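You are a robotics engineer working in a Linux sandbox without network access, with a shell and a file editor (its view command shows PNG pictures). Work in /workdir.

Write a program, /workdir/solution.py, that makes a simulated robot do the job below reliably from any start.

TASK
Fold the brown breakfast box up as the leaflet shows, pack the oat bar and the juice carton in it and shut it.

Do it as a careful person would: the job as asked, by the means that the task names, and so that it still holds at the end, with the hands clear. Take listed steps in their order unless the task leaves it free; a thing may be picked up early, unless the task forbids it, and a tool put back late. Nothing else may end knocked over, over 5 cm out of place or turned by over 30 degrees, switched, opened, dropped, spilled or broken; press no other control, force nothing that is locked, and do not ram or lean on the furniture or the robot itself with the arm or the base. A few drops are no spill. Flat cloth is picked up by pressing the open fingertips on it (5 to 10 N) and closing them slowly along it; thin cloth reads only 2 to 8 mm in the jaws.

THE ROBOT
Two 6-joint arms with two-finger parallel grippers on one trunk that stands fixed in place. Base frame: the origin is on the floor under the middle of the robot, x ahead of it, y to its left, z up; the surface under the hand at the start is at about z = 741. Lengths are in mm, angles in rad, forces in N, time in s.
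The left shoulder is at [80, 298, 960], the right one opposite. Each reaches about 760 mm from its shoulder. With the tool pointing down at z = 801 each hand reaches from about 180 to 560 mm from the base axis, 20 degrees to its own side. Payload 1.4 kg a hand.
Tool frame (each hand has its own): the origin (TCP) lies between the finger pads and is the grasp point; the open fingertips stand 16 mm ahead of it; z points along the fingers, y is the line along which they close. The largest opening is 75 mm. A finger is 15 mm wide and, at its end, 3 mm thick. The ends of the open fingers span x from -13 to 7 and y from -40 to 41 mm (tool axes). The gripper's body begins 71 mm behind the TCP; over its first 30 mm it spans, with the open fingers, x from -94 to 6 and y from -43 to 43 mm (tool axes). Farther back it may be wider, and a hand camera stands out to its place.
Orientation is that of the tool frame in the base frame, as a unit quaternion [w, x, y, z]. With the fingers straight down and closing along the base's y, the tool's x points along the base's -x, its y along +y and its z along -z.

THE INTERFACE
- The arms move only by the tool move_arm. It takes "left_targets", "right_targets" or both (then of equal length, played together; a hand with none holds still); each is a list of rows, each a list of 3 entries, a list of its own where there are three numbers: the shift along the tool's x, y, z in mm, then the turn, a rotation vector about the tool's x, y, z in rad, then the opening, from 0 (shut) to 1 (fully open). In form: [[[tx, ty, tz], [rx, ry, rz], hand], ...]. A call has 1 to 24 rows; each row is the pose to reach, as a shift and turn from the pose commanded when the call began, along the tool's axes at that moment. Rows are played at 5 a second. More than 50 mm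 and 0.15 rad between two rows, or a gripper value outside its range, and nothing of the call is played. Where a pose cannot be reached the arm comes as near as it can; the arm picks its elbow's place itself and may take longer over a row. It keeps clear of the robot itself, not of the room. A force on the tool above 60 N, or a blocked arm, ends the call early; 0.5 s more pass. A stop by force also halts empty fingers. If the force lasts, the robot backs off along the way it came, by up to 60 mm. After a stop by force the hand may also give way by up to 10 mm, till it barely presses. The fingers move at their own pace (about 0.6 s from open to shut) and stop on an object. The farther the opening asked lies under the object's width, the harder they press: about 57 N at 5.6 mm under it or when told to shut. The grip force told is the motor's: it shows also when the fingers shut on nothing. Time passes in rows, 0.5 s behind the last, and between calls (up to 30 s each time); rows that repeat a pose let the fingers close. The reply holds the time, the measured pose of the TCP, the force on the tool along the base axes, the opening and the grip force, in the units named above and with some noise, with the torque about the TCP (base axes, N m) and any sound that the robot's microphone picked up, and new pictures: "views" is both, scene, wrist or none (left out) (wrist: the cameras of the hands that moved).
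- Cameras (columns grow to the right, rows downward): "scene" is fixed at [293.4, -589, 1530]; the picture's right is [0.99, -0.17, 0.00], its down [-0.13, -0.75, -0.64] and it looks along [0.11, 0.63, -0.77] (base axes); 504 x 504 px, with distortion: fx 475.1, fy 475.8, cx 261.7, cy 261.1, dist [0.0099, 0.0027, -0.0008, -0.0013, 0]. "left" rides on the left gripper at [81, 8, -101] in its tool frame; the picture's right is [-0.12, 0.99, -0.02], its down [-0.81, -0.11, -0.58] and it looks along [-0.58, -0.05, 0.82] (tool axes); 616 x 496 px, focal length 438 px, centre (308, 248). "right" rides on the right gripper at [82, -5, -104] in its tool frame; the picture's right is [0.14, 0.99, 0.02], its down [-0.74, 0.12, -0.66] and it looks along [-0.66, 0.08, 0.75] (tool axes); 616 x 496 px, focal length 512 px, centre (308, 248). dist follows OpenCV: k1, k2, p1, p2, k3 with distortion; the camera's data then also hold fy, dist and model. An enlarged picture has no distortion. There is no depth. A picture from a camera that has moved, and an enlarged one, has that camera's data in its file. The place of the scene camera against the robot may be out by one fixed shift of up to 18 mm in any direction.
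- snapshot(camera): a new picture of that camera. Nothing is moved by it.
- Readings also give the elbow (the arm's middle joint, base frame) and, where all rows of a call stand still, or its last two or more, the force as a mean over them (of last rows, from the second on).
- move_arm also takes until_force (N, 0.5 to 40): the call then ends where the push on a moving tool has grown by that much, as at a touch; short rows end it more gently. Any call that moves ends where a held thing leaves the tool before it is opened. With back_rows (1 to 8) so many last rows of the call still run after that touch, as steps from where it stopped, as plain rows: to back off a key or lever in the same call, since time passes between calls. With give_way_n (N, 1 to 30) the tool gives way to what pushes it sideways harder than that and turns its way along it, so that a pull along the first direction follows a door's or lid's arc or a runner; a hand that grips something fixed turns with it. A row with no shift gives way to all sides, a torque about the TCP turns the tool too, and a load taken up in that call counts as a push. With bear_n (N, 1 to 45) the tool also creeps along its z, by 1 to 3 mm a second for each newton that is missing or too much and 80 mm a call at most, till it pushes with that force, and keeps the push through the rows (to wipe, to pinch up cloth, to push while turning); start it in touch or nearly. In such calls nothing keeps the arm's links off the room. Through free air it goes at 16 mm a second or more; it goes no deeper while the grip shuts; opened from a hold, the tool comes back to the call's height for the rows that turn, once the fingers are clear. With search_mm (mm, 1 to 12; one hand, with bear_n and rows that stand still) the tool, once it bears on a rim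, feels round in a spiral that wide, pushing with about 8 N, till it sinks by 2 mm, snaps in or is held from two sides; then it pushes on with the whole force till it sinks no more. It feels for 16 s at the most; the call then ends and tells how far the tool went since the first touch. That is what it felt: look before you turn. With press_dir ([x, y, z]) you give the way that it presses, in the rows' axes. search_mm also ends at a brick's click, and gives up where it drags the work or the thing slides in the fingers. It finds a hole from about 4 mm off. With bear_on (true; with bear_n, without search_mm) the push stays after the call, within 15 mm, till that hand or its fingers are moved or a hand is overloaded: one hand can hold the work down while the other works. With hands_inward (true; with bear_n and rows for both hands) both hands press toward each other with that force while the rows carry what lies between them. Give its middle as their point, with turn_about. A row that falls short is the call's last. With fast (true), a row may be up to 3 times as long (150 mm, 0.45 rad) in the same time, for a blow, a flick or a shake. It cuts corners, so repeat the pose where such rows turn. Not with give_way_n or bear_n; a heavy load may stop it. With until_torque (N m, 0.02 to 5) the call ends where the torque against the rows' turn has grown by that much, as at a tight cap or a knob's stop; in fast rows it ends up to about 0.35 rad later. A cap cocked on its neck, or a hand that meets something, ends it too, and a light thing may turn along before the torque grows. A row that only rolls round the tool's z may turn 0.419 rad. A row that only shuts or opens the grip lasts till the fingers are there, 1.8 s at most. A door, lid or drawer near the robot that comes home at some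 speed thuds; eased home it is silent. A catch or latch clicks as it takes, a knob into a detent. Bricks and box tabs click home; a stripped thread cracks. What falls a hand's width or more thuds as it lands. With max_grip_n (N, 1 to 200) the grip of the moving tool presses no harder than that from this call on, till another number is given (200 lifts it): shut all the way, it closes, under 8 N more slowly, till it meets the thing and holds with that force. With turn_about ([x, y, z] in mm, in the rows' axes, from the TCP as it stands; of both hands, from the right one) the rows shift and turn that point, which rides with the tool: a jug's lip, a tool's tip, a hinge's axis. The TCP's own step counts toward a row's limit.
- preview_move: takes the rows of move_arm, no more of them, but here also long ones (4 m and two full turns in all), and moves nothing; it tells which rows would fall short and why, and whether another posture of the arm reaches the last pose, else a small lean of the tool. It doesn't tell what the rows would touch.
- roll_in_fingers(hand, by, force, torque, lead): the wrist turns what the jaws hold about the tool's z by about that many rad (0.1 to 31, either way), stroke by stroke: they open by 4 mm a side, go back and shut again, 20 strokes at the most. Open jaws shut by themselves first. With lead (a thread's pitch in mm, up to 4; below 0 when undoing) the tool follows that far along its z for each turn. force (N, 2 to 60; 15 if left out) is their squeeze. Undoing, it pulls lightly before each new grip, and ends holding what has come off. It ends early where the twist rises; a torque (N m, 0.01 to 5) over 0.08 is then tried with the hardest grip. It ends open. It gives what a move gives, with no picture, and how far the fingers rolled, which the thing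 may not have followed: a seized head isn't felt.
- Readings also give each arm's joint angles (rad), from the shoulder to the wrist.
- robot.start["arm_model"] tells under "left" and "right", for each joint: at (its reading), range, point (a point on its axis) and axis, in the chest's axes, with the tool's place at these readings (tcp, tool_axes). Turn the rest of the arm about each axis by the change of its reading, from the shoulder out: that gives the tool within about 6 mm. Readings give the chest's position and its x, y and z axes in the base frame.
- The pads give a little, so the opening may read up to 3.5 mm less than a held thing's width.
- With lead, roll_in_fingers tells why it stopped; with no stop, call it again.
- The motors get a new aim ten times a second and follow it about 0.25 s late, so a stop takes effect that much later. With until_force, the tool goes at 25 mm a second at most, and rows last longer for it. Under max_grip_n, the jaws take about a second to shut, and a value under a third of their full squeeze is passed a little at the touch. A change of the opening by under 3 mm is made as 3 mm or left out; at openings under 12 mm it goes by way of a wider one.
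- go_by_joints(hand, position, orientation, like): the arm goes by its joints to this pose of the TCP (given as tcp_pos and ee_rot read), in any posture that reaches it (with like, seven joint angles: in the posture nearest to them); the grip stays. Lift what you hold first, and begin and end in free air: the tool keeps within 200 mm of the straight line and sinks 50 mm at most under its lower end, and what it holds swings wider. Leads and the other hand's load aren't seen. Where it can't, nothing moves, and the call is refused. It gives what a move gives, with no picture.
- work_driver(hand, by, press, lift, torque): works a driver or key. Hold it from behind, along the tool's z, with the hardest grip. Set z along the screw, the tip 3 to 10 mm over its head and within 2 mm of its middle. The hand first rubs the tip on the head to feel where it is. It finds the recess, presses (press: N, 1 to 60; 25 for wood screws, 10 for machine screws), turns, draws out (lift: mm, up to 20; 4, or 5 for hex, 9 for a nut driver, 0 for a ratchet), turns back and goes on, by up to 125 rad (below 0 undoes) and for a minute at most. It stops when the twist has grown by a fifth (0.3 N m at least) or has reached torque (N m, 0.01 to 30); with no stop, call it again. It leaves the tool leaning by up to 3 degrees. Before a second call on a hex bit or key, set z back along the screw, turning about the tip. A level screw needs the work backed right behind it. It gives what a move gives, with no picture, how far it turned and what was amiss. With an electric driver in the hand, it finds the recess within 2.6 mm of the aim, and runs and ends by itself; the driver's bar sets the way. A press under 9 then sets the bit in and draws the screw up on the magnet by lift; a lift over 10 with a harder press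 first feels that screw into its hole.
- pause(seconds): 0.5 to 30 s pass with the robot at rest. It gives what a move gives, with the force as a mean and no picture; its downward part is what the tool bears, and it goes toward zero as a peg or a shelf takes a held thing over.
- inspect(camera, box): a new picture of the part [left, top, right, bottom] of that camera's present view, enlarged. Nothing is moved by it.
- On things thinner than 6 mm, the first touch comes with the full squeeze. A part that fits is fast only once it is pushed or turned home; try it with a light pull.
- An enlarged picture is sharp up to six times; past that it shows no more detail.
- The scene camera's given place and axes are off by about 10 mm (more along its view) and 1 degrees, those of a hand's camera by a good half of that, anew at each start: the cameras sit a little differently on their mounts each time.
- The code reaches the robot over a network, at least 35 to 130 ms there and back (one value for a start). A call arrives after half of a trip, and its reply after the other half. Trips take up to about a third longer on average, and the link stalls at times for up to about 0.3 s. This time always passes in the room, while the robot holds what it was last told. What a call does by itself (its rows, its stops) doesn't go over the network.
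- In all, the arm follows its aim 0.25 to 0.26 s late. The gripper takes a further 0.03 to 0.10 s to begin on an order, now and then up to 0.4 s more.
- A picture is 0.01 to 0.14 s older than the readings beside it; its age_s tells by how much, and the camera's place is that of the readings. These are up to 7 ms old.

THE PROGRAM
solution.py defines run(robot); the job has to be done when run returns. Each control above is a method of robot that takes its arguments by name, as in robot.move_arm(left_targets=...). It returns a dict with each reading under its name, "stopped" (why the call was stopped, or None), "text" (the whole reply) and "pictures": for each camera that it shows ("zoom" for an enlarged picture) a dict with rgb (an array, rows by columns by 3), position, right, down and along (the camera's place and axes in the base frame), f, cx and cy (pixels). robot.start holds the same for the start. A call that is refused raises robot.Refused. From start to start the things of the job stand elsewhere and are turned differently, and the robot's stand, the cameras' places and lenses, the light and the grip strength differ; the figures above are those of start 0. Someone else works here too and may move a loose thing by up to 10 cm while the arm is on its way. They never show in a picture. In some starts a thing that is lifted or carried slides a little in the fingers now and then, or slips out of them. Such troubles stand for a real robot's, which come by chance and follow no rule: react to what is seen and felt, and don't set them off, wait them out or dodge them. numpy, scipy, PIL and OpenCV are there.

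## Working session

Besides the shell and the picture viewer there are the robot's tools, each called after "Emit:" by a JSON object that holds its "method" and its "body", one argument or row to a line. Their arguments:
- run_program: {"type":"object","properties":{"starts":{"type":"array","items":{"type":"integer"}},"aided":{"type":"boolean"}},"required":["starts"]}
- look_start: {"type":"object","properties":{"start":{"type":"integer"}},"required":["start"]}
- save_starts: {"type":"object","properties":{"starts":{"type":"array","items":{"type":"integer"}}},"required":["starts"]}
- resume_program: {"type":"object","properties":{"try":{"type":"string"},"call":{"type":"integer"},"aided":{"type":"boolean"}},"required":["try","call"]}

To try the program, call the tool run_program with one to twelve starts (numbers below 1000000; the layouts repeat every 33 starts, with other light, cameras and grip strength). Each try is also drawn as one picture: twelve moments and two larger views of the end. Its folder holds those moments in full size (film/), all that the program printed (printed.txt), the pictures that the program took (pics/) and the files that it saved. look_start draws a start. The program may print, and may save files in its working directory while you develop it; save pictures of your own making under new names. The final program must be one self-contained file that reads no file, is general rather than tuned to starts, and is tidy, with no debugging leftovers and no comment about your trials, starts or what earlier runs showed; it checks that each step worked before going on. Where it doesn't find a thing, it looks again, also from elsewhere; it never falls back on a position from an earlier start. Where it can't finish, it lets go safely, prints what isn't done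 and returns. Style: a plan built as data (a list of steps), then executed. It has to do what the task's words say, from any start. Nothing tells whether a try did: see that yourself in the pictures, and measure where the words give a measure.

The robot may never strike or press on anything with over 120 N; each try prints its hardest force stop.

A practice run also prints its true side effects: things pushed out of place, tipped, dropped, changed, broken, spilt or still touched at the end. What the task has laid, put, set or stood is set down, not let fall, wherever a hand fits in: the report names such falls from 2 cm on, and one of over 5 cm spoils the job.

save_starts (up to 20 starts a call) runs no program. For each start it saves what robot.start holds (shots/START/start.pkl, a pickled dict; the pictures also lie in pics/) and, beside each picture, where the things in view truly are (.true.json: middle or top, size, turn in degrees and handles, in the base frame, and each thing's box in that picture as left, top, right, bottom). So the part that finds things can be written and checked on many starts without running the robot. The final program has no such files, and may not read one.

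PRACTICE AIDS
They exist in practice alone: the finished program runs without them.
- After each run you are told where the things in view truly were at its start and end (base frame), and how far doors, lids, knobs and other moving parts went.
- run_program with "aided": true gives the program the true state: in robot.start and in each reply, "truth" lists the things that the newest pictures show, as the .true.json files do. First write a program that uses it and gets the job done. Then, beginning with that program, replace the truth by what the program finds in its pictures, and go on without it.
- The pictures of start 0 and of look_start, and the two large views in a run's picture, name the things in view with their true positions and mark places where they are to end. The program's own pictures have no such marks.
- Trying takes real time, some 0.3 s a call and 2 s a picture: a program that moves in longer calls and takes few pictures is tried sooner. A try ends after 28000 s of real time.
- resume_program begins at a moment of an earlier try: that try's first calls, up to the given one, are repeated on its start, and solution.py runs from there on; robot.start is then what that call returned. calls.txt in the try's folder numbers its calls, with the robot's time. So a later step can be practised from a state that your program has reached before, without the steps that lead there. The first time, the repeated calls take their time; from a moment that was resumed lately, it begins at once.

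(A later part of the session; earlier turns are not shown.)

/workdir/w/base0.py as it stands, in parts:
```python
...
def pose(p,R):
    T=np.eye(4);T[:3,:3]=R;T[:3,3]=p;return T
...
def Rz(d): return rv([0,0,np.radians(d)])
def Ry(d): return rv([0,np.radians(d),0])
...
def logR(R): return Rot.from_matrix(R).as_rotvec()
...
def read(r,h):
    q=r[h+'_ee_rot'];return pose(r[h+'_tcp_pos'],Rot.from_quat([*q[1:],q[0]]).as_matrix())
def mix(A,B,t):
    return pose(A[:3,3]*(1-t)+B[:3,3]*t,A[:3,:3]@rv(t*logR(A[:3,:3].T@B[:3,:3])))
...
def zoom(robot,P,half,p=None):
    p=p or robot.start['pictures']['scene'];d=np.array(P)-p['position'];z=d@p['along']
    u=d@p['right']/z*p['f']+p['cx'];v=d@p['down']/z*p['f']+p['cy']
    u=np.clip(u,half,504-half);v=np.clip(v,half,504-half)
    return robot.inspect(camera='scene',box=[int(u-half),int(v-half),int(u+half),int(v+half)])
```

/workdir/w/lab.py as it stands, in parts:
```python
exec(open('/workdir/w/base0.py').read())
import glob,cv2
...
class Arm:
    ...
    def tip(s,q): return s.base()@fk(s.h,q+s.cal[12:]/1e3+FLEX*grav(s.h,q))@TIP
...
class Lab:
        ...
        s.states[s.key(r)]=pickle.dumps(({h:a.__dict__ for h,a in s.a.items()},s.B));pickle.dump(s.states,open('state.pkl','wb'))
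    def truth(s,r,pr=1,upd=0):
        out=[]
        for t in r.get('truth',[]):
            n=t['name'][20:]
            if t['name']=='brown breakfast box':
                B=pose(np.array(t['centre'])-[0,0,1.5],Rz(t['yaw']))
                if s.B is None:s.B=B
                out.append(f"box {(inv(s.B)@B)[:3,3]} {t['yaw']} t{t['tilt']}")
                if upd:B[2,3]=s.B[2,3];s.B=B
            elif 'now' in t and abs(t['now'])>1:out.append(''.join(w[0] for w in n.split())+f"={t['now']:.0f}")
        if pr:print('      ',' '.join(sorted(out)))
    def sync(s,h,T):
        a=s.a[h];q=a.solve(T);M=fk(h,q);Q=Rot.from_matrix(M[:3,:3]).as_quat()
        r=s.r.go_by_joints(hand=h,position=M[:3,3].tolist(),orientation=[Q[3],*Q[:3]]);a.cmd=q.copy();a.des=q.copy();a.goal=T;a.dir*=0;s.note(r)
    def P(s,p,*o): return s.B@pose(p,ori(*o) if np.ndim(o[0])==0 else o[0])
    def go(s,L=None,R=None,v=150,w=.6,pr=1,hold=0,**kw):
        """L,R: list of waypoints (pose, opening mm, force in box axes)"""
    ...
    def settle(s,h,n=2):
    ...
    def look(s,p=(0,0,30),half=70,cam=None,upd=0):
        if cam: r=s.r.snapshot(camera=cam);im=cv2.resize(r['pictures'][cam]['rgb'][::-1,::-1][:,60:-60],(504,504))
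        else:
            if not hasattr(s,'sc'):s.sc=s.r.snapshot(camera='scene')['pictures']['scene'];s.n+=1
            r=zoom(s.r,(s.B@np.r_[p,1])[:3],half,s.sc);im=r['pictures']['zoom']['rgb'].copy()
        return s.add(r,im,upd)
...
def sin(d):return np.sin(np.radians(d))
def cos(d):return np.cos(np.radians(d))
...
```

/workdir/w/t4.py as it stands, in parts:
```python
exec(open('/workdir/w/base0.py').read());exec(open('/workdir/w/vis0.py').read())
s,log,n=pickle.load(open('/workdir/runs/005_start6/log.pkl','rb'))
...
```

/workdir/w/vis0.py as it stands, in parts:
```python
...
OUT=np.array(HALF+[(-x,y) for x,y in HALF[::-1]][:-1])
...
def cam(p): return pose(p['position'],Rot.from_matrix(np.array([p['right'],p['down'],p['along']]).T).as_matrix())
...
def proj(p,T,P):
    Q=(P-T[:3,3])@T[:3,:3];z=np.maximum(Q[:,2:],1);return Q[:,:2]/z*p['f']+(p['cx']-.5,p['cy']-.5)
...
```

Emit:
{"method": "resume_program", "body": {
  "try": "014_start6",
  "call": 51,
  "aided": true
}}

```text
start 6: the program ran to its end; ended at 167 s after 44 calls; force stops 0; side effects: togo left front ear is still touched; picture: runs/015_start6/film.png
truly, at the start (base frame, mm): brown breakfast box middle [405.0, 51.0, 734.0], turned -86.0 degrees; oat bar middle [398.0, 422.0, 742.0], turned -111.0 degrees; brown breakfast box inside top [409.0, 51.0, 735.0], turned -86.0 degrees; juice carton middle [639.0, -189.0, 748.0], turned -176.0 degrees; brown breakfast box left front ear middle [297.0, 179.0, 734.0], turned to -0.0 degrees (shut 90.0, open 0.0); brown breakfast box left outer wall middle [396.0, 194.0, 734.0], turned to 0.0 degrees (shut 90.0, open 0.0); brown breakfast box left wall top middle [393.0, 231.0, 734.0], turned to 0.0 degrees (shut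 90.0, open 0.0); brown breakfast box left inner wall middle [391.0, 269.0, 734.0], turned to 0.0 degrees (shut 90.0, open 0.0); brown breakfast box front wall middle [304.0, 45.0, 734.0], turned to 0.0 degrees (shut 90.0, open 0.0); brown breakfast box left back ear middle [496.0, 192.0, 734.0], turned to 0.0 degrees (shut 90.0, open 0.0); brown breakfast box back wall middle [506.0, 57.0, 734.0], turned to -0.0 degrees (shut 90.0, open 0.0); brown breakfast box right inner wall middle [418.0, -167.0, 734.0], turned to 0.0 degrees (shut 90.0, open 0.0); brown breakfast box right front ear middle [314.0, -90.0, 734.0], turned to -0.0 degrees (shut 90.0, open 0.0); brown breakfast box right outer wall middle [414.0, -92.0, 734.0], turned to 0.0 degrees (shut 90.0, open 0.0); brown breakfast box right wall top middle [416.0, -130.0, 734.0], turned to 0.0 degrees (shut 90.0, open 0.0); brown breakfast box left lid wing middle [598.0, 186.0, 734.0], turned to 0.0 degrees (shut 90.0, open 0.0)
truly, at the end (base frame, mm): brown breakfast box middle [405.0, 51.0, 734.0], turned -86.0 degrees; oat bar middle [398.0, 422.0, 742.0], turned -111.0 degrees; brown breakfast box inside top [409.0, 52.0, 736.0], turned -86.0 degrees; juice carton middle [639.0, -189.0, 748.0], turned -176.0 degrees; brown breakfast box left front ear middle [297.0, 180.0, 734.0], turned to -0.0 degrees (shut 90.0, open 0.0); brown breakfast box right front ear middle [311.0, -52.0, 763.0], turned to 103.9 degrees (shut 90.0, open 0.0); brown breakfast box front wall middle [304.0, 45.0, 734.0], turned to 0.0 degrees (shut 90.0, open 0.0); brown breakfast box right wall top middle [416.0, -129.0, 735.0], turned to 8.2 degrees (shut 90.0, open 0.0); brown breakfast box right outer wall middle [414.0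, -91.0, 734.0], turned to 0.2 degrees (shut 90.0, open 0.0); brown breakfast box right inner wall middle [418.0, -165.0, 744.0], turned to 6.0 degrees (shut 90.0, open 0.0); brown breakfast box left outer wall middle [396.0, 194.0, 734.0], turned to 0.0 degrees (shut 90.0, open 0.0); brown breakfast box left wall top middle [393.0, 232.0, 734.0], turned to -0.0 degrees (shut 90.0, open 0.0); brown breakfast box left inner wall middle [391.0, 269.0, 734.0], turned to -0.0 degrees (shut 90.0, open 0.0); brown breakfast box right back ear middle [513.0, -77.0, 734.0], turned to -0.0 degrees (shut 90.0, open 0.0); brown breakfast box left back ear middle [496.0, 192.0, 734.0], turned to 0.0 degrees (shut 90.0, open 0.0); brown breakfast box back wall middle [506.0, 58.0, 734.0], turned to -0.0 degrees (shut 90.0, open 0.0)
truly, parts that move: brown breakfast box left front ear turns from 90 (shut) to 0 (open) degrees: -0 at the start, -0 to -0 on the way, -0 at the end; brown breakfast box left outer wall turns from 90 (shut) to 0 (open) degrees: 0 at the start, 0 to 0 on the way, 0 at the end; brown breakfast box left wall top turns from 90 (shut) to 0 (open) degrees: 0 at the start, 0 to 0 on the way, -0 at the end; brown breakfast box left inner wall turns from 90 (shut) to 0 (open) degrees: 0 at the start, 0 to 0 on the way, -0 at the end; brown breakfast box front wall turns from 90 (shut) to 0 (open) degrees: 0 at the start, 0 to 0 on the way, 0 at the end; brown breakfast box left back ear turns from 90 (shut) to 0 (open) degrees: 0 at the start, 0 to 0 on the way, 0 at the end; brown breakfast box back wall turns from 90 (shut) to 0 (open) degrees: -0 at the start, -0 to -0 on the way, -0 at the end; brown breakfast box right inner wall turns from 90 (shut) to 0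 (open) degrees: 0 at the start, -0.1 to 23.5 on the way, 6 at the end
resumed (np.float64(0.8000000000000114), '/workdir/runs/014_start6/state.pkl')
3 r [109.  -95.   46.5] err [13.6 -6.  -2.7] f [-2.5  0.2 -0.1] op 0.0
       box [0. 0. 0.] -86.0 t0 rfe=74 riw=6 rwt=8
       box [0. 0. 0.] -86.0 t0 rfe=36 riw=6 rwt=8
7 r [109.  -95.   46.5] err [ 4.4 -1.7 -1.9] f [-0.7  0.   0.3] op 0.0
       box [0. 0. 0.] -86.0 t0 rfe=83 riw=6 rwt=8
       box [0. 0. 0.] -86.0 t0 rfe=41 riw=6 rwt=8
12 r [109.  -95.   46.5] err [ 4.8 -1.8 -2. ] f [-0.7 -0.2  0.4] op 0.0
       box [0. 0. 0.] -86.0 t0 rfe=82 riw=6 rwt=8
       box [0. 0. 0.] -86.0 t0 rfe=47 riw=6 rwt=8
16 r [ 93.4 -95.   44.5] err [ 5.7 -1.1 -2.9] f [-1.  -0.3 -0.2] op 0.0
       box [0. 0. 0.] -86.0 t0 rfe=100 riw=6 rwt=8
       box [0. 0. 0.] -86.0 t0 rfe=51 riw=6 rwt=8
20 r [ 79.1 -95.   37.3] err [ 4.8 -0.4 -2.8] f [-0.7 -0.3  0.4] op 0.0
       box [0. 0. 0.] -86.0 t0 rfe=124 riw=6 rwt=8
       box [0. 0. 0.] -86.0 t0 rfe=63 riw=6 rwt=8
24 r [ 68.  -95.   25.7] err [ 4.5  1.2 -3.2] f [-0.6 -0.7  0.4] op 0.0
       box [0. 0. 0.] -86.0 t0 rfe=150 riw=6 rwt=8
       box [0. 0. 0.] -86.0 t0 rfe=77 riw=6 rwt=8
28 r [ 62.6 -95.   15.1] err [ 4.1  0.7 -0.7] f [-1.4 -0.4 -2.2] op 0.0
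       box [0. 0. 0.] -86.0 t0 rfe=164 riw=6 rwt=8
       box [0. 0. 0.] -86.0 t0 rfe=85 riw=6 rwt=8
33 r [ 60.  -95.    3.5] err [ 5.5 -1.6  3.4] f [ -1.7   0.1 -11.1] op 0.0
       box [0. 0. 0.] -86.0 t0 rfe=172 riw=6 rwt=8
       box [0. 0. 0.] -86.0 t0 rfe=96 riw=6 rwt=8
39 r [ 60.  -95.    3.5] err [6.2 0.8 3.5] f [ -2.5  -0.3 -13.1] op 0.0
       box [0. 0. 0.] -86.0 t0 rfe=172 riw=6 rwt=8
       box [0. 0. 0.] -86.0 t0 rfe=104 riw=6 rwt=8
       box [0. 0. 0.] -86.0 t0 rfe=104 riw=6 rwt=8
```

View /workdir/w/m.png

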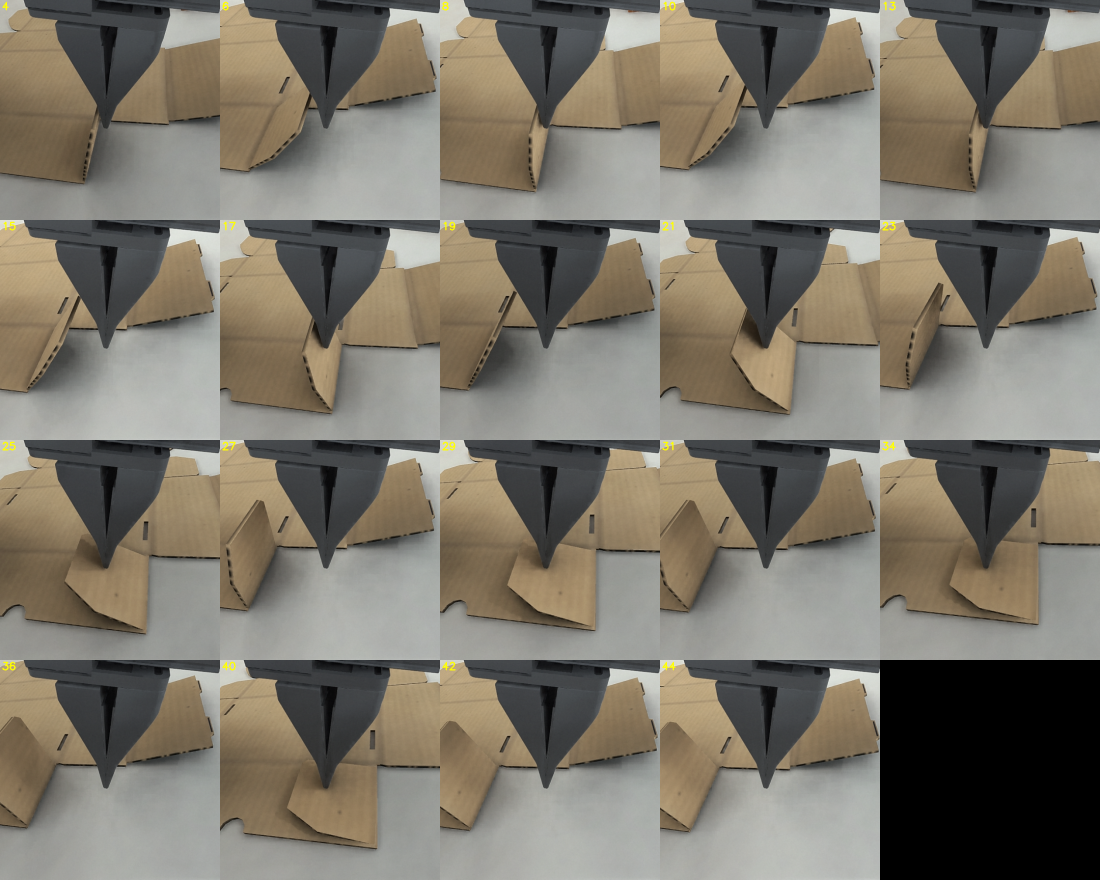

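```bash
cd /workdir; cat > w/top.py <<'E'
exec(open('/workdir/w/base0.py').read());exec(open('/workdir/w/vis0.py').read())
import json,glob,sys
ims=[]
for n in map(int,sys.argv[1:]):
    s=pickle.load(open(f'shots/{n}/start.pkl','rb'));th={}
    for f in glob.glob(f'shots/{n}/pics/*.true.json'):
        for t in json.load(open(f))['things']:th[t['name']]=t
    b=th['brown breakfast box'];z=b['centre'][2];B=pose(b['centre'],Rz(b['yaw']))
    k=3.2;v,u=np.mgrid[:330,:440];P=np.stack([1056-v*k,704-u*k,0*u+z],-1).reshape(-1,3)
    p=s['pictures']['scene'];uv=proj(p,cam(p),P).reshape(330,440,2).astype('f');im=cv2.remap(p['rgb'],uv,None,1)
    f=lambda Q:np.round(np.c_[(704-Q[:,1])/k,(1056-Q[:,0])/k]).astype('int32')
    cv2.polylines(im,[f(OUT@B[:2,:2].T+B[:2,3])],1,(255,255,0))
    for nm in('oat bar','juice carton'):
        if nm in th:t=th[nm];cv2.polylines(im,[f((np.array([[1,1],[1,-1],[-1,-1],[-1,1]])*t['size'][:2]/2)@Rz(t['yaw'])[:2,:2].T+t['centre'][:2])],1,(255,0,255))
    for q in f(np.array([[60,300],[60,-300],[400,0]])):cv2.circle(im,tuple(q),4,(255,0,0),-1)
    cv2.putText(im,f"{n} {b['centre'][:2]} {b['yaw']}",(4,16),0,.5,(0,255,255),1);ims.append(im)
cv2.imwrite('w/m.png',np.vstack([np.hstack(ims[i:i+4]) for i in range(0,len(ims),4)])[...,::-1])
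E
python w/top.py $(seq 0 19)
```

```text
(no output)
```

View /workdir/w/m.png

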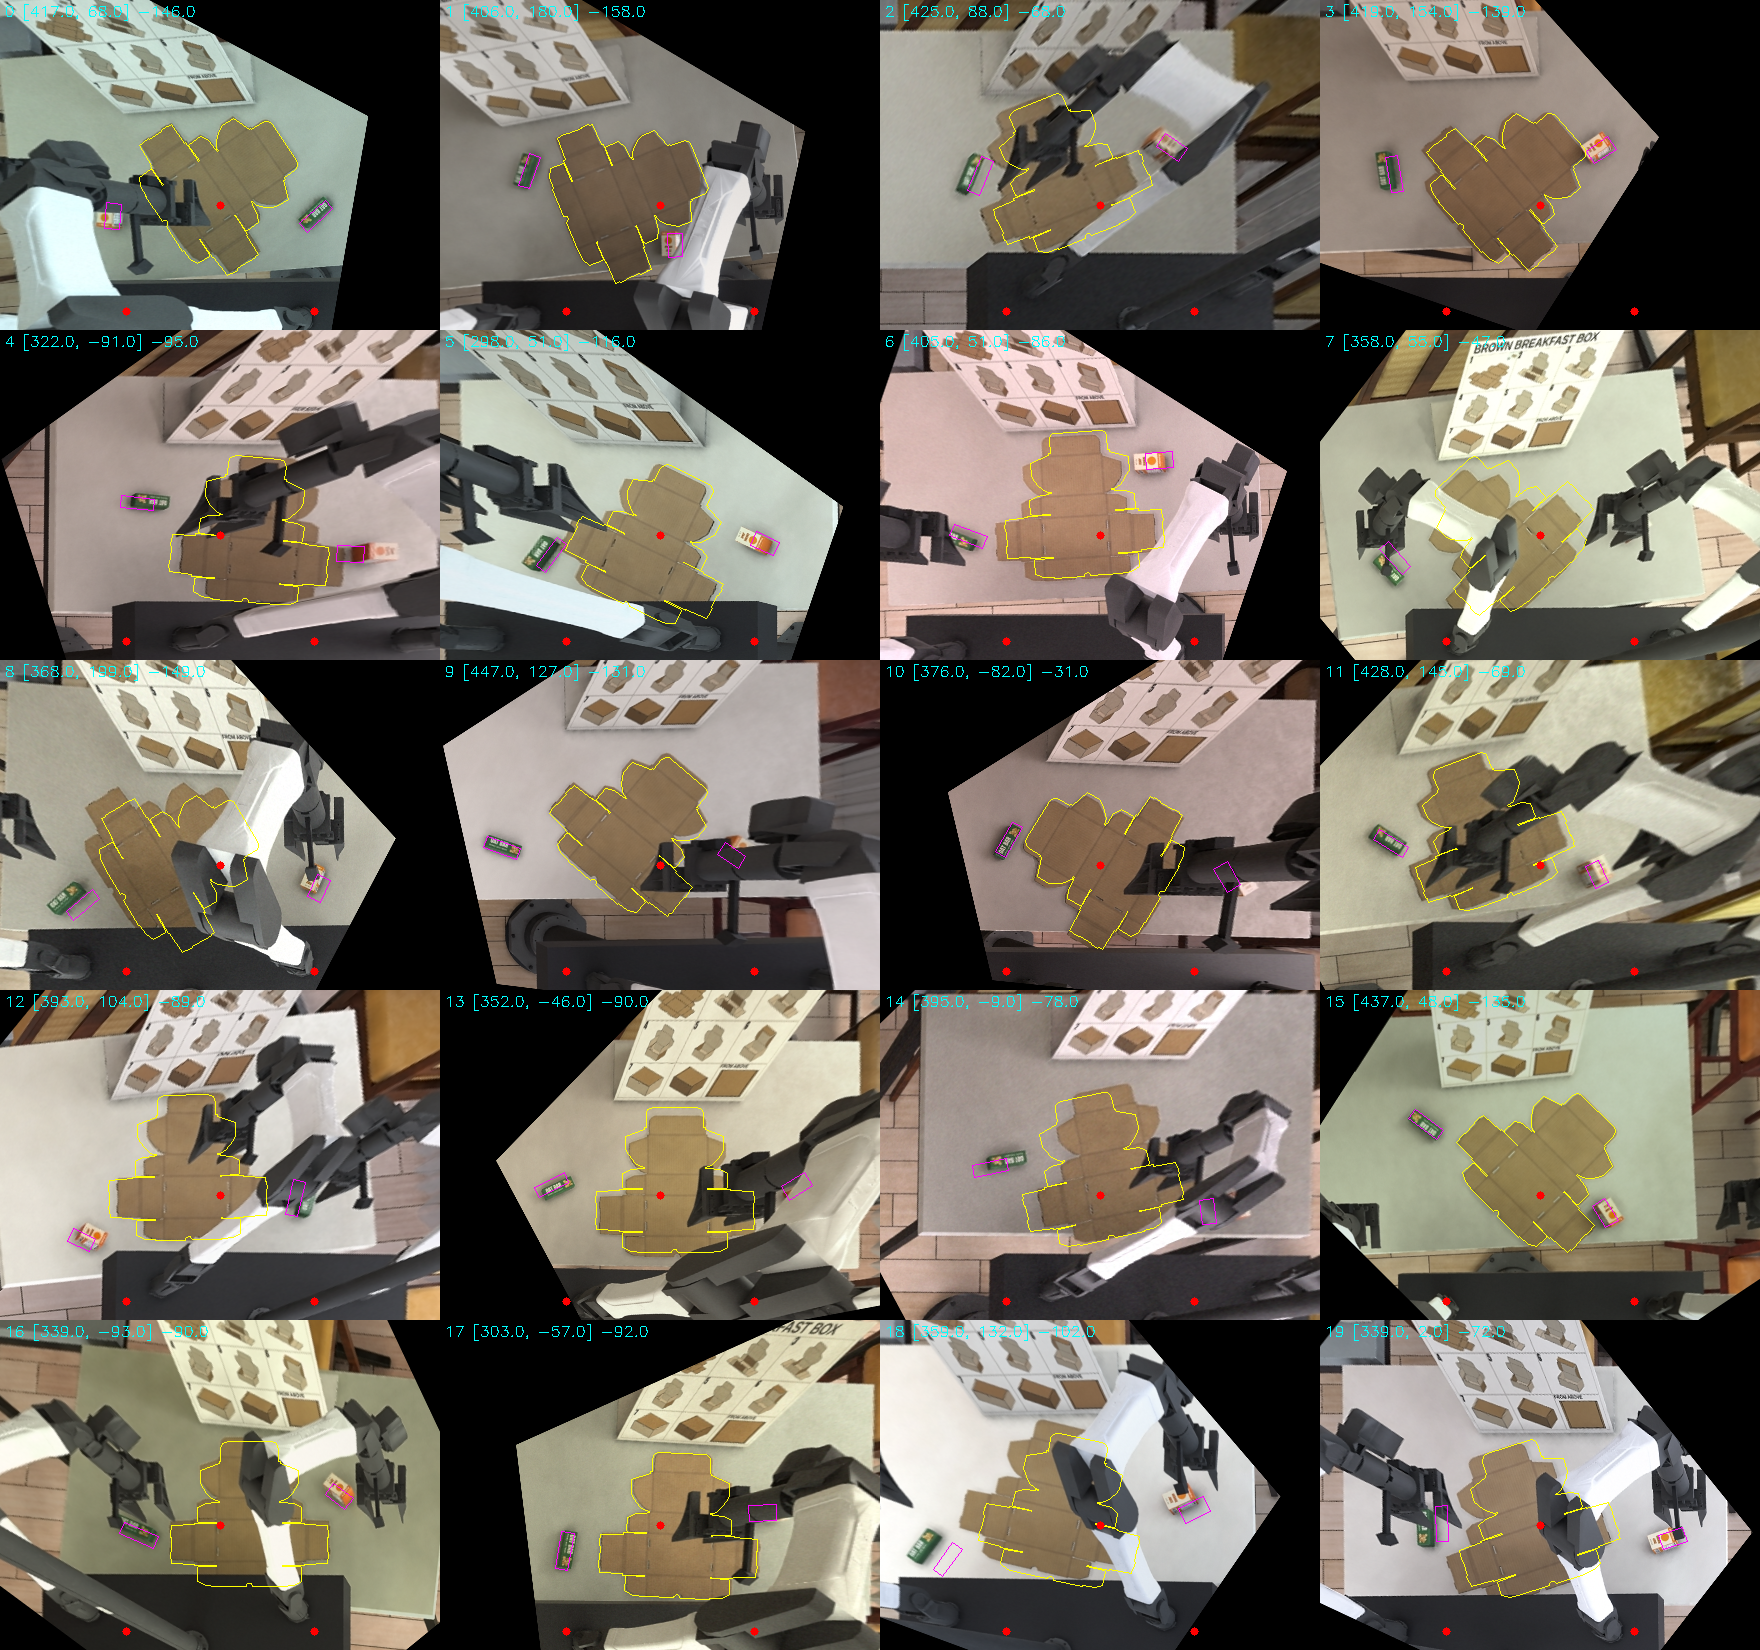

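```bash
cd /workdir; python - <<'E'
s=open('w/lab.py').read()
a=s.index("    def truth(");b=s.index("    def sync(")
s=s[:a]+'''    def truth(s,r,pr=1,upd=0):
        out=[];T={t['name'][20:]:t for t in r.get('truth',[]) if t['name'].startswith('brown')}
        if '' in T:
            t=T[''];Q=[(complex(*p),complex(*T[n]['pivot'][:2])) for n,p in(('front wall',(0,-66.5)),('back wall',(0,66.5)),('left outer wall',(-108.3,0)),('right outer wall',(108.3,0))) if n in T]+[(0,complex(*t['centre'][:2]))]
            a,c=np.array(Q).T;z=((c-c.mean())*np.conj(a-a.mean())).sum()+3300*np.exp(1j*np.radians(t['yaw']));z/=abs(z);o=c.mean()-z*a.mean()
            B=pose([o.real,o.imag,t['centre'][2]-1.5],Rz(np.degrees(np.angle(z))))
            if s.B is None:s.B=B
            D=inv(s.B)@B;out.append(f" box {D[:3,3]} {np.degrees(logR(D[:3,:3])[2]):.1f} t{t['tilt']}")
            if upd:B[2,3]=s.B[2,3];s.B=B
        s.ang=getattr(s,'ang',{})
        for n,t in T.items():
            if 'now' in t:
                k=''.join(w[0] for w in n.split())
                if abs(t['now']-s.ang.get(k,0))>1.5:out.append(k+f"={t['now']:.0f}");s.ang[k]=t['now']
        if pr:print('   #',s.n,' '.join(sorted(out)))
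'''+s[b:]
s+='''
def drag(b,h,G,f=7):
    k=h[0].upper();o=(-90,0,0);go=lambda W,**kw:b.go(**{k:W},**kw)
    go([(b.P([0,0,40],*o),75),b.P([0,0,8],*o)],pr=0);go((b.P([0,0,3],*o),75,[0,0,-f]),v=30,pr=0)
    b.B=G;go((b.P([0,0,3],*o),75,[0,0,-f]),v=60)
    go([(None,75,[0,0,-f*t]) for t in(.7,.4,.2,0)]+[b.P([0,0,40],*o)],v=60)
'''
open('w/lab.py','w').write(s)
E
cat > solution.py <<'E'
exec(open('/workdir/w/lab.py').read())
def run(robot):
    b=Lab(robot);P=b.P;op=40
    F=lambda p,*o,op=40:P(p,*o)@pose([0,op/2,0],np.eye(3))
    b.sync('left',P([-100,0,120],270));b.sync('right',P([300,0,120],-90))
    drag(b,'left',pose([330,0,732.5],Rz(-90)));b.look((0,60,30),100,upd=1)
    ol=(270,180,0);o=(-120,-30,10);n=np.array([cos(-30),sin(-30),0]);E=np.array([149,180,0])
    b.go(L=[P([-122,-20,30],*ol),P([-122,-20,8],*ol),(P([-122,-20,3],*ol),75,[0,0,-25])],R=[(F(E+4*n+[0,0,40],*o),op),F(E+4*n+[0,0,5],*o)]);b.settle('right')
    b.go(R=[(F(E+4*n,*o),op,[0,0,-1]),(F(E,*o),op,-4*n+[0,0,-3])],v=30)
    b.go(R=[(F([97+52*cos(A),180,52*sin(A)],*o),op,Ry(-A)@(-4*n)+[0,0,1]) for A in (10,25,40,55)],v=100);b.look(cam='right')
    b.go(R=[F([165,175,45],*o),F([175,175,70],*o)],pr=0);b.look(cam='right',upd=1)
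    o=(-90,0,50)
    b.go(R=[(P([190,185,40],*o),0),P([175,185,8],*o),P([128,185,7],*o)]);b.look(cam='right')
    pt=lambda X,r,A:P([X,66.5+r*cos(A),r*sin(A)],*o)
    for W in ([pt(115,115,15),pt(100,105,30)],[pt(95,90,45),pt(92,70,60)],[pt(90,58,75),pt(90,55,90)]):
        b.go(R=W);b.look((0,60,80),100)
    G=lambda lean,op:(P([-159.5,-20,3],270,180,lean)@pose([0,-op/2,0],np.eye(3)),op,[0,0,-15])
    b.go(L=[G(10,75),G(15,60),G(20,45),G(25,30),G(30,15),G(35,0)]);b.look((0,60,80),100)
    for A in (120,145,165):
        b.go(R=[pt(90,55,A-12),pt(90,55,A)]);b.look((0,0,60),100)
    b.go(R=[pt(90,55,A) for A in (150,130,110,90,70)]);b.look((0,60,80),100)
E
```

```text
(no output)
```

Emit:
{"method": "run_program", "body": {
  "starts": [6],
  "aided": true
}}

```text
start 6: the program crashed; ended at 10 s after 8 calls; force stops 0; side effects: none; picture: runs/016_start6/film.png
truly, at the start (base frame, mm): brown breakfast box middle [405.0, 51.0, 734.0], turned -86.0 degrees; oat bar middle [398.0, 422.0, 742.0], turned -111.0 degrees; brown breakfast box inside top [409.0, 51.0, 735.0], turned -86.0 degrees; juice carton middle [639.0, -189.0, 748.0], turned -176.0 degrees; brown breakfast box left front ear middle [297.0, 179.0, 734.0], turned to -0.0 degrees (shut 90.0, open 0.0); brown breakfast box left outer wall middle [396.0, 194.0, 734.0], turned to 0.0 degrees (shut 90.0, open 0.0); brown breakfast box left wall top middle [393.0, 231.0, 734.0], turned to 0.0 degrees (shut 90.0, open 0.0); brown breakfast box left inner wall middle [391.0, 269.0, 734.0], turned to 0.0 degrees (shut 90.0, open 0.0); brown breakfast box front wall middle [304.0, 45.0, 734.0], turned to 0.0 degrees (shut 90.0, open 0.0); brown breakfast box left back ear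 middle [496.0, 192.0, 734.0], turned to 0.0 degrees (shut 90.0, open 0.0); brown breakfast box back wall middle [506.0, 57.0, 734.0], turned to -0.0 degrees (shut 90.0, open 0.0); brown breakfast box right inner wall middle [418.0, -167.0, 734.0], turned to 0.0 degrees (shut 90.0, open 0.0); brown breakfast box right front ear middle [314.0, -90.0, 734.0], turned to -0.0 degrees (shut 90.0, open 0.0); brown breakfast box right outer wall middle [414.0, -92.0, 734.0], turned to 0.0 degrees (shut 90.0, open 0.0); brown breakfast box right wall top middle [416.0, -130.0, 734.0], turned to 0.0 degrees (shut 90.0, open 0.0); brown breakfast box left lid wing middle [598.0, 186.0, 734.0], turned to 0.0 degrees (shut 90.0, open 0.0)
truly, at the end (base frame, mm): brown breakfast box middle [377.0, 28.0, 734.0], turned -87.0 degrees; oat bar middle [398.0, 422.0, 742.0], turned -111.0 degrees; brown breakfast box inside top [381.0, 29.0, 736.0], turned -87.0 degrees; juice carton middle [639.0, -189.0, 748.0], turned -176.0 degrees; brown breakfast box front wall middle [277.0, 22.0, 734.0], turned to 0.0 degrees (shut 90.0, open 0.0); brown breakfast box right front ear middle [286.0, -112.0, 734.0], turned to 0.0 degrees (shut 90.0, open 0.0); brown breakfast box right outer wall middle [386.0, -114.0, 734.0], turned to 0.0 degrees (shut 90.0, open 0.0); brown breakfast box right inner wall middle [390.0, -189.0, 734.0], turned to 0.0 degrees (shut 90.0, open 0.0); brown breakfast box back wall middle [478.0, 35.0, 734.0], turned to -0.0 degrees (shut 90.0, open 0.0); brown breakfast box right wall top middle [388.0, -152.0, 734.0], turned to 0.0 degrees (shut 90.0, open 0.0); brown breakfast box left front ear middle [270.0, 157.0, 734.0], turned to 0.0 degrees (shut 90.0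, open 0.0); brown breakfast box left outer wall middle [369.0, 171.0, 734.0], turned to 0.0 degrees (shut 90.0, open 0.0); brown breakfast box right back ear middle [485.0, -100.0, 734.0], turned to 0.0 degrees (shut 90.0, open 0.0); brown breakfast box left wall top middle [366.0, 209.0, 734.0], turned to 0.0 degrees (shut 90.0, open 0.0); brown breakfast box left back ear middle [469.0, 169.0, 734.0], turned to 0.0 degrees (shut 90.0, open 0.0); brown breakfast box left inner wall middle [364.0, 246.0, 734.0], turned to 0.0 degrees (shut 90.0, open 0.0)
truly, parts that move: brown breakfast box left front ear turns from 90 (shut) to 0 (open) degrees: -0 at the start, -0 to -0 on the way, 0 at the end; brown breakfast box left outer wall turns from 90 (shut) to 0 (open) degrees: 0 at the start, 0 to 0 on the way, 0 at the end; brown breakfast box left wall top turns from 90 (shut) to 0 (open) degrees: 0 at the start, 0 to 0 on the way, 0 at the end; brown breakfast box left inner wall turns from 90 (shut) to 0 (open) degrees: 0 at the start, 0 to 0 on the way, 0 at the end; brown breakfast box front wall turns from 90 (shut) to 0 (open) degrees: 0 at the start, 0 to 0 on the way, 0 at the end; brown breakfast box left back ear turns from 90 (shut) to 0 (open) degrees: 0 at the start, 0 to 0 on the way, 0 at the end; brown breakfast box back wall turns from 90 (shut) to 0 (open) degrees: -0 at the start, -0 to -0 on the way, -0 at the end; brown breakfast box right inner wall turns from 90 (shut) to 0 (open) degrees: 0 at the start, 0 to 0 on the way, 0 at the end
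5 l [0. 0. 3.] err [-3.7 23.5  2.1] f [  2.2  -3.5 -10. ] op 74.8
6 l [ 0.  0. 40.] err [-0.9 -0.1 -1.9] f [ 0.2 -0.2 -0.8] op 75.1
   # 8  box [-28.2  47.4   0. ] 3.4 t0
Traceback (most recent call last):
  File "solution.py", line 8, in run
    b.go(L=[P([-122,-20,30],*ol),P([-122,-20,8],*ol),(P([-122,-20,3],*ol),75,[0,0,-25])],R=[(F(E+4*n+[0,0,40],*o),op),F(E+4*n+[0,0,5],*o)]);b.settle('right')
    ~~~~^^^^^^^^^^^^^^^^^^^^^^^^^^^^^^^^^^^^^^^^^^^^^^^^^^^^^^^^^^^^^^^^^^^^^^^^^^^^^^^^^^^^^^^^^^^^^^^^^^^^^^^^^^^^^^^^^^^^^^^^^^^^^^^^^^^
  File "<string>", line 81, in go
  File "<string>", line 24, in solve
RuntimeError: unreachable right [572.9 -95.9 776. ]
```

View /workdir/w/m.png

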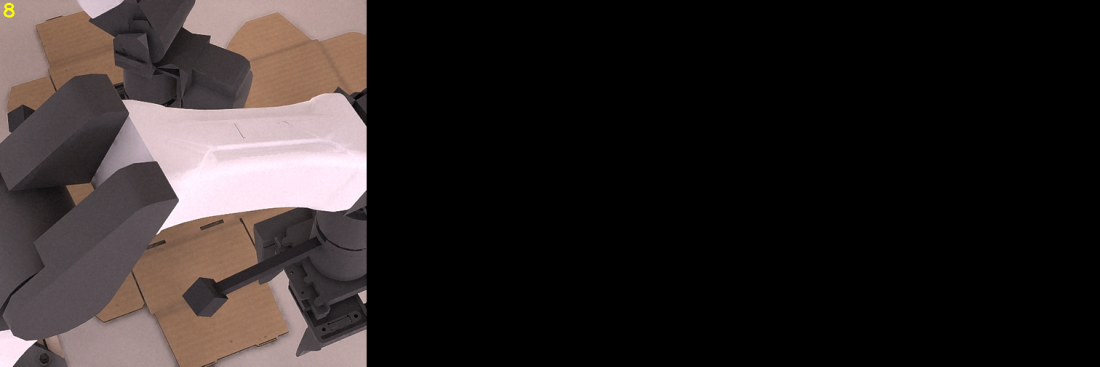

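```bash
cd /workdir; cp solution.py w/e_back.py; cat > solution.py <<'E'
exec(open('/workdir/w/lab.py').read())
def run(robot):
    b=Lab(robot);P=b.P
    b.sync('left',P([-100,0,120],270));b.sync('right',P([500,-50,120],-120))
    sg=1
    for o,op,f in (((270,90,15),75,6),((270,90,30),75,6),((270,270,15),75,6),((270,270,30),75,6),((270,180,25),0,6),((270,0,0),75,3),((270,0,0),75,15)):
        print(o,op,f)
        b.go(L=[(P([0,0,30],*o),op),P([0,0,10],*o)],pr=0);b.go(L=(P([0,0,4],*o),op,[0,0,-f]),v=30,pr=0)
        b.go(L=(P([0,-60*sg,4],*o),op,[0,0,-f]),v=40)
        b.go(L=[(None,op,[0,0,-f*t]) for t in(.7,.4,.2,0)]+[P([0,-60*sg,30],*o)],v=60,pr=0);b.look(cam='left',upd=1)
        sg=1 if b.B[0,3]>370 else -1
E
```

```text
(no output)
```

Emit:
{"method": "run_program", "body": {
  "starts": [6],
  "aided": true
}}

```text
start 6: the program crashed; ended at 9 s after 7 calls; force stops 0; side effects: none; picture: runs/017_start6/film.png
truly, at the start (base frame, mm): brown breakfast box middle [405.0, 51.0, 734.0], turned -86.0 degrees; oat bar middle [398.0, 422.0, 742.0], turned -111.0 degrees; brown breakfast box inside top [409.0, 51.0, 735.0], turned -86.0 degrees; juice carton middle [639.0, -189.0, 748.0], turned -176.0 degrees; brown breakfast box left front ear middle [297.0, 179.0, 734.0], turned to -0.0 degrees (shut 90.0, open 0.0); brown breakfast box left outer wall middle [396.0, 194.0, 734.0], turned to 0.0 degrees (shut 90.0, open 0.0); brown breakfast box left wall top middle [393.0, 231.0, 734.0], turned to 0.0 degrees (shut 90.0, open 0.0); brown breakfast box left inner wall middle [391.0, 269.0, 734.0], turned to 0.0 degrees (shut 90.0, open 0.0); brown breakfast box front wall middle [304.0, 45.0, 734.0], turned to 0.0 degrees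 (shut 90.0, open 0.0); brown breakfast box left back ear middle [496.0, 192.0, 734.0], turned to 0.0 degrees (shut 90.0, open 0.0); brown breakfast box back wall middle [506.0, 57.0, 734.0], turned to -0.0 degrees (shut 90.0, open 0.0); brown breakfast box right inner wall middle [418.0, -167.0, 734.0], turned to 0.0 degrees (shut 90.0, open 0.0); brown breakfast box right front ear middle [314.0, -90.0, 734.0], turned to -0.0 degrees (shut 90.0, open 0.0); brown breakfast box right outer wall middle [414.0, -92.0, 734.0], turned to 0.0 degrees (shut 90.0, open 0.0); brown breakfast box right wall top middle [416.0, -130.0, 734.0], turned to 0.0 degrees (shut 90.0, open 0.0); brown breakfast box left lid wing middle [598.0, 186.0, 734.0], turned to 0.0 degrees (shut 90.0, open 0.0)
truly, at the end (base frame, mm): brown breakfast box middle [378.0, 47.0, 734.0], turned -85.0 degrees; oat bar middle [398.0, 422.0, 742.0], turned -111.0 degrees; brown breakfast box inside top [382.0, 47.0, 736.0], turned -85.0 degrees; juice carton middle [639.0, -189.0, 748.0], turned -176.0 degrees; brown breakfast box front wall middle [278.0, 39.0, 734.0], turned to 0.0 degrees (shut 90.0, open 0.0); brown breakfast box back wall middle [479.0, 56.0, 734.0], turned to -0.0 degrees (shut 90.0, open 0.0); brown breakfast box left outer wall middle [366.0, 190.0, 734.0], turned to 0.0 degrees (shut 90.0, open 0.0); brown breakfast box left front ear middle [268.0, 173.0, 734.0], turned to 0.0 degrees (shut 90.0, open 0.0); brown breakfast box right outer wall middle [390.0, -95.0, 734.0], turned to 0.0 degrees (shut 90.0, open 0.0); brown breakfast box right front ear middle [290.0, -96.0, 734.0], turned to 0.0 degrees (shut 90.0, open 0.0); brown breakfast box left wall top middle [363.0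, 227.0, 734.0], turned to 0.0 degrees (shut 90.0, open 0.0); brown breakfast box left back ear middle [466.0, 190.0, 734.0], turned to 0.0 degrees (shut 90.0, open 0.0); brown breakfast box right wall top middle [393.0, -133.0, 734.0], turned to 0.0 degrees (shut 90.0, open 0.0); brown breakfast box right back ear middle [489.0, -79.0, 734.0], turned to 0.0 degrees (shut 90.0, open 0.0); brown breakfast box left inner wall middle [360.0, 265.0, 734.0], turned to -0.0 degrees (shut 90.0, open 0.0); brown breakfast box right inner wall middle [397.0, -170.0, 734.0], turned to 0.0 degrees (shut 90.0, open 0.0)
truly, parts that move: brown breakfast box left front ear turns from 90 (shut) to 0 (open) degrees: -0 at the start, -0 to -0 on the way, 0 at the end; brown breakfast box left outer wall turns from 90 (shut) to 0 (open) degrees: 0 at the start, 0 to 0 on the way, 0 at the end; brown breakfast box left wall top turns from 90 (shut) to 0 (open) degrees: 0 at the start, 0 to 0 on the way, 0 at the end; brown breakfast box left inner wall turns from 90 (shut) to 0 (open) degrees: 0 at the start, 0 to 0 on the way, -0 at the end; brown breakfast box front wall turns from 90 (shut) to 0 (open) degrees: 0 at the start, 0 to 0 on the way, 0 at the end; brown breakfast box left back ear turns from 90 (shut) to 0 (open) degrees: 0 at the start, 0 to 0 on the way, 0 at the end; brown breakfast box back wall turns from 90 (shut) to 0 (open) degrees: -0 at the start, -0 to -0 on the way, -0 at the end; brown breakfast box right inner wall turns from 90 (shut) to 0 (open) degrees: 0 at the start, 0 to 0 on the way, 0 at the end
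(270, 90, 15) 75 6
5 l [  0. -60.   4.] err [ 2.  29.5  2.1] f [ 1.6 -3.9 -8.9] op 75.1
   # 7  box [  2.2 -26.6   0. ] 1.3 t0
(270, 90, 30) 75 6
Traceback (most recent call last):
  File "solution.py", line 8, in run
    b.go(L=[(P([0,0,30],*o),op),P([0,0,10],*o)],pr=0);b.go(L=(P([0,0,4],*o),op,[0,0,-f]),v=30,pr=0)
    ~~~~^^^^^^^^^^^^^^^^^^^^^^^^^^^^^^^^^^^^^^^^^^^^^
  File "<string>", line 81, in go
  File "<string>", line 26, in solve
RuntimeError: limit left [378.2  47.2 762.5] [0.5 1.4 0.7 1.5 1.2 0.5]
```

```bash
cd /workdir; cat > solution.py <<'E'
exec(open('/workdir/w/lab.py').read())
def run(robot):
    b=Lab(robot);P=b.P;a=b.a['left']
    b.sync('left',P([-100,0,120],270));b.sync('right',P([500,-50,120],-120))
    sg=1
    for o,op,f in (((270,90,15),75,4),((270,270,15),75,4),((270,270,30),75,4),((270,180,25),0,4),((270,0,0),75,4),((270,0,0),75,12),((90+45,315,15),75,4),((180,0,20),75,4)):
      try:
        b.go(L=[(P([0,0,30],*o),op),P([0,0,10],*o)],pr=0);b.go(L=(P([0,0,4],*o),op,[0,0,-f]),v=30,pr=0);T=a.tip(a.q)
        b.go(L=[(None,op,[0,-.3*f*sg,-f]),(P([0,-60*sg,4],*o),op,[0,-.4*f*sg,-f])],v=40)
        print(o,op,f,'hand moved',b.B[:3,:3].T@(a.tip(a.q)-T)[:3,3]);B=b.B;b.look(cam='left',upd=1);b.B,B=B,b.B
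        b.go(L=[(None,op,[0,0,-f*t]) for t in(.7,.4,.2,0)]+[P([0,-60*sg,30],*o)],v=60,pr=0);b.B=B;b.look(cam='left',upd=1)
        sg=1 if b.B[0,3]>370 else -1
      except RuntimeError as e:print(e);b.sync('left',P([0,0,80],270))
E
```

```text
(no output)
```

Emit:
{"method": "run_program", "body": {
  "starts": [6],
  "aided": true
}}

```text
start 6: the program ran to its end; ended at 65 s after 50 calls; force stops 0; side effects: none; picture: runs/018_start6/film.png
truly, at the start (base frame, mm): brown breakfast box middle [405.0, 51.0, 734.0], turned -86.0 degrees; oat bar middle [398.0, 422.0, 742.0], turned -111.0 degrees; brown breakfast box inside top [409.0, 51.0, 735.0], turned -86.0 degrees; juice carton middle [639.0, -189.0, 748.0], turned -176.0 degrees; brown breakfast box left front ear middle [297.0, 179.0, 734.0], turned to -0.0 degrees (shut 90.0, open 0.0); brown breakfast box left outer wall middle [396.0, 194.0, 734.0], turned to 0.0 degrees (shut 90.0, open 0.0); brown breakfast box left wall top middle [393.0, 231.0, 734.0], turned to 0.0 degrees (shut 90.0, open 0.0); brown breakfast box left inner wall middle [391.0, 269.0, 734.0], turned to 0.0 degrees (shut 90.0, open 0.0); brown breakfast box front wall middle [304.0, 45.0, 734.0], turned to 0.0 degrees (shut 90.0, open 0.0); brown breakfast box left back ear middle [496.0, 192.0, 734.0], turned to 0.0 degrees (shut 90.0, open 0.0); brown breakfast box back wall middle [506.0, 57.0, 734.0], turned to -0.0 degrees (shut 90.0, open 0.0); brown breakfast box right inner wall middle [418.0, -167.0, 734.0], turned to 0.0 degrees (shut 90.0, open 0.0); brown breakfast box right front ear middle [314.0, -90.0, 734.0], turned to -0.0 degrees (shut 90.0, open 0.0); brown breakfast box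 right outer wall middle [414.0, -92.0, 734.0], turned to 0.0 degrees (shut 90.0, open 0.0); brown breakfast box right wall top middle [416.0, -130.0, 734.0], turned to 0.0 degrees (shut 90.0, open 0.0); brown breakfast box left lid wing middle [598.0, 186.0, 734.0], turned to 0.0 degrees (shut 90.0, open 0.0)
truly, at the end (base frame, mm): brown breakfast box middle [354.0, 32.0, 734.0], turned -81.0 degrees; oat bar middle [398.0, 422.0, 742.0], turned -111.0 degrees; brown breakfast box inside top [358.0, 33.0, 736.0], turned -81.0 degrees; juice carton middle [639.0, -189.0, 748.0], turned -176.0 degrees; brown breakfast box front wall middle [255.0, 17.0, 734.0], turned to 0.0 degrees (shut 90.0, open 0.0); brown breakfast box back wall middle [454.0, 48.0, 734.0], turned to -0.0 degrees (shut 90.0, open 0.0); brown breakfast box right outer wall middle [376.0, -109.0, 734.0], turned to 0.0 degrees (shut 90.0, open 0.0); brown breakfast box right front ear middle [277.0, -117.0, 734.0], turned to 0.0 degrees (shut 90.0, open 0.0); brown breakfast box left outer wall middle [332.0, 173.0, 734.0], turned to 0.0 degrees (shut 90.0, open 0.0); brown breakfast box left front ear middle [235.0, 150.0, 734.0], turned to 0.0 degrees (shut 90.0, open 0.0); brown breakfast box right wall top middle [382.0, -147.0, 734.0], turned to 0.0 degrees (shut 90.0, open 0.0); brown breakfast box right back ear middle [474.0, -86.0, 734.0], turned to 0.0 degrees (shut 90.0, open 0.0); brown breakfast box left wall top middle [326.0, 211.0, 734.0], turned to 0.0 degrees (shut 90.0, open 0.0); brown breakfast box left back ear middle [432.0, 181.0, 734.0], turned to 0.0 degrees (shut 90.0, open 0.0); brown breakfast box right inner wall middle [388.0, -183.0, 734.0], turned to -0.0 degrees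 (shut 90.0, open 0.0); brown breakfast box left inner wall middle [320.0, 248.0, 734.0], turned to 0.0 degrees (shut 90.0, open 0.0)
truly, parts that move: brown breakfast box left front ear turns from 90 (shut) to 0 (open) degrees: -0 at the start, -0 to -0 on the way, 0 at the end; brown breakfast box left outer wall turns from 90 (shut) to 0 (open) degrees: 0 at the start, 0 to 0 on the way, 0 at the end; brown breakfast box left wall top turns from 90 (shut) to 0 (open) degrees: 0 at the start, 0 to 0 on the way, 0 at the end; brown breakfast box left inner wall turns from 90 (shut) to 0 (open) degrees: 0 at the start, 0 to 0 on the way, 0 at the end; brown breakfast box front wall turns from 90 (shut) to 0 (open) degrees: 0 at the start, 0 to 0 on the way, 0 at the end; brown breakfast box left back ear turns from 90 (shut) to 0 (open) degrees: 0 at the start, 0 to 0 on the way, 0 at the end; brown breakfast box back wall turns from 90 (shut) to 0 (open) degrees: -0 at the start, -0 to -0 on the way, -0 at the end; brown breakfast box right inner wall turns from 90 (shut) to 0 (open) degrees: 0 at the start, 0 to 0 on the way, -0 at the end
5 l [  0. -60.   4.] err [-1.9  8.6  2.7] f [ 1.  -3.3 -6. ] op 75.1
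(270, 90, 15) 75 4 hand moved [ -2.1 -50.4   2.2]
   # 6  box [ -1.3 -31.4   0. ] 1.5 t0
   # 8  box [0. 0. 0.] 0.0 t0
   !! 11 ["left hand out of reach, approached as far as the arm can: row 9 (row 9: the arm would meet the robot's body; short by 3.0 mm and 0.0 rad)"] None
11 l [  0. -60.   4.] err [-0.3 14.8  2.2] f [ 0.8 -4.2 -3.7] op 75.1
(270, 270, 15) 75 4 hand moved [  2.3 -43.3   1.6]
   # 12  box [  1.2 -19.    0. ] 0.2 t0
   # 14  box [-0.  -0.2  0. ] 0.2 t0
17 l [ 0. 60.  4.] err [  1.3 -14.    1.1] f [ 1.1  5.9 -9.5] op 75.1
(270, 270, 30) 75 4 hand moved [ 5.7 44.7 -0.6]
   # 18  box [ 6.7 26.7  0. ] 0.3 t0
   # 20  box [0.1 0.8 0. ] -0.1 t0
23 l [ -0. -60.   4.] err [-0.3 13.4  0.6] f [ 3.3 -3.3 -8.4] op 0.0
(270, 180, 25) 0 4 hand moved [  0.3 -46.4   1.2]
   # 24  box [  2.  -29.5   0. ] 0.3 t0
   # 26  box [ 0.1 -1.   0. ] -0.0 t0
29 l [ 0. 60.  4.] err [-2.6 -5.7  0.3] f [ 0.4  2.5 -6.4] op 75.1
(270, 0, 0) 75 4 hand moved [-1.  51.3  0.9]
   # 30  box [ 2.4 29.9  0. ] 2.1 t0
   # 32  box [-0. -0.  0.] 0.0 t0
35 l [ -0. -60.   4.] err [-0.8 16.5 -0.1] f [  1.8  -7.  -15.4] op 74.8
(270, 0, 0) 75 12 hand moved [  1.1 -45.8   2. ]
   # 36  box [  0.8 -30.6   0. ] -0.2 t0
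   # 38  box [ 0.1 -0.6  0. ] -0.0 t0
41 l [ 0. 60.  4.] err [1.4 2.3 1.7] f [ 0.   1.8 -5.5] op 74.8
(135, 315, 15) 75 4 hand moved [ 5.2 59.7  0.4]
   # 42  box [ 3.7 31.8  0. ] 2.3 t0
   # 44  box [0. 0. 0.] 0.0 t0
47 l [ -0. -60.   4.] err [1.5 5.3 2.8] f [ 1.1 -2.7 -2.2] op 74.8
(180, 0, 20) 75 4 hand moved [  1.6 -56.5   1.9]
   # 48  box [ -2.9 -28.9   0. ] -1.0 t0
   # 50  box [ 0.2 -0.2  0. ] -0.1 t0
```

```bash
cd /workdir; python - <<'E'
s=open('w/lab.py').read()
s=s[:s.index("def drag(")]+'''def drag(b,h,G,f=4):
    k=h[0].upper();o=(-90,0,0);go=lambda W,**kw:b.go(**{k:W},pr=0,**kw)
    for i in range(4):
        D=inv(b.B)@G;d=np.linalg.norm(D[:2,3])
        if d<12 and abs(logR(D[:3,:3])[2])<.04:break
        p=np.array([0,60,0.]);u=D[:3,3]/d
        go([(b.P(p+[0,0,40],*o),75),b.P(p+[0,0,8],*o)]);go((b.P(p+[0,0,3],*o),75,[0,0,-f]),v=30)
        b.B=mix(b.B,G,1.7);go([(None,75,u*1.5+[0,0,-f]),(b.P(p+[0,0,3],*o),75,u*2+[0,0,-f]),(None,75),b.P(p+[0,0,40],*o)],v=60)
        b.B=G;b.look(cam=h,upd=1);b.pics=[]
'''
open('w/lab.py','w').write(s)
s=open('w/e_back.py').read().replace(";b.look((0,60,30),100,upd=1)","").replace("b.look((0,60,80),100)","b.look(cam='left');b.look(cam='right')").replace("b.look((0,0,60),100)","b.look(cam='left');b.look(cam='right')")
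open('solution.py','w').write(s)
E
```

```text
(no output)
```

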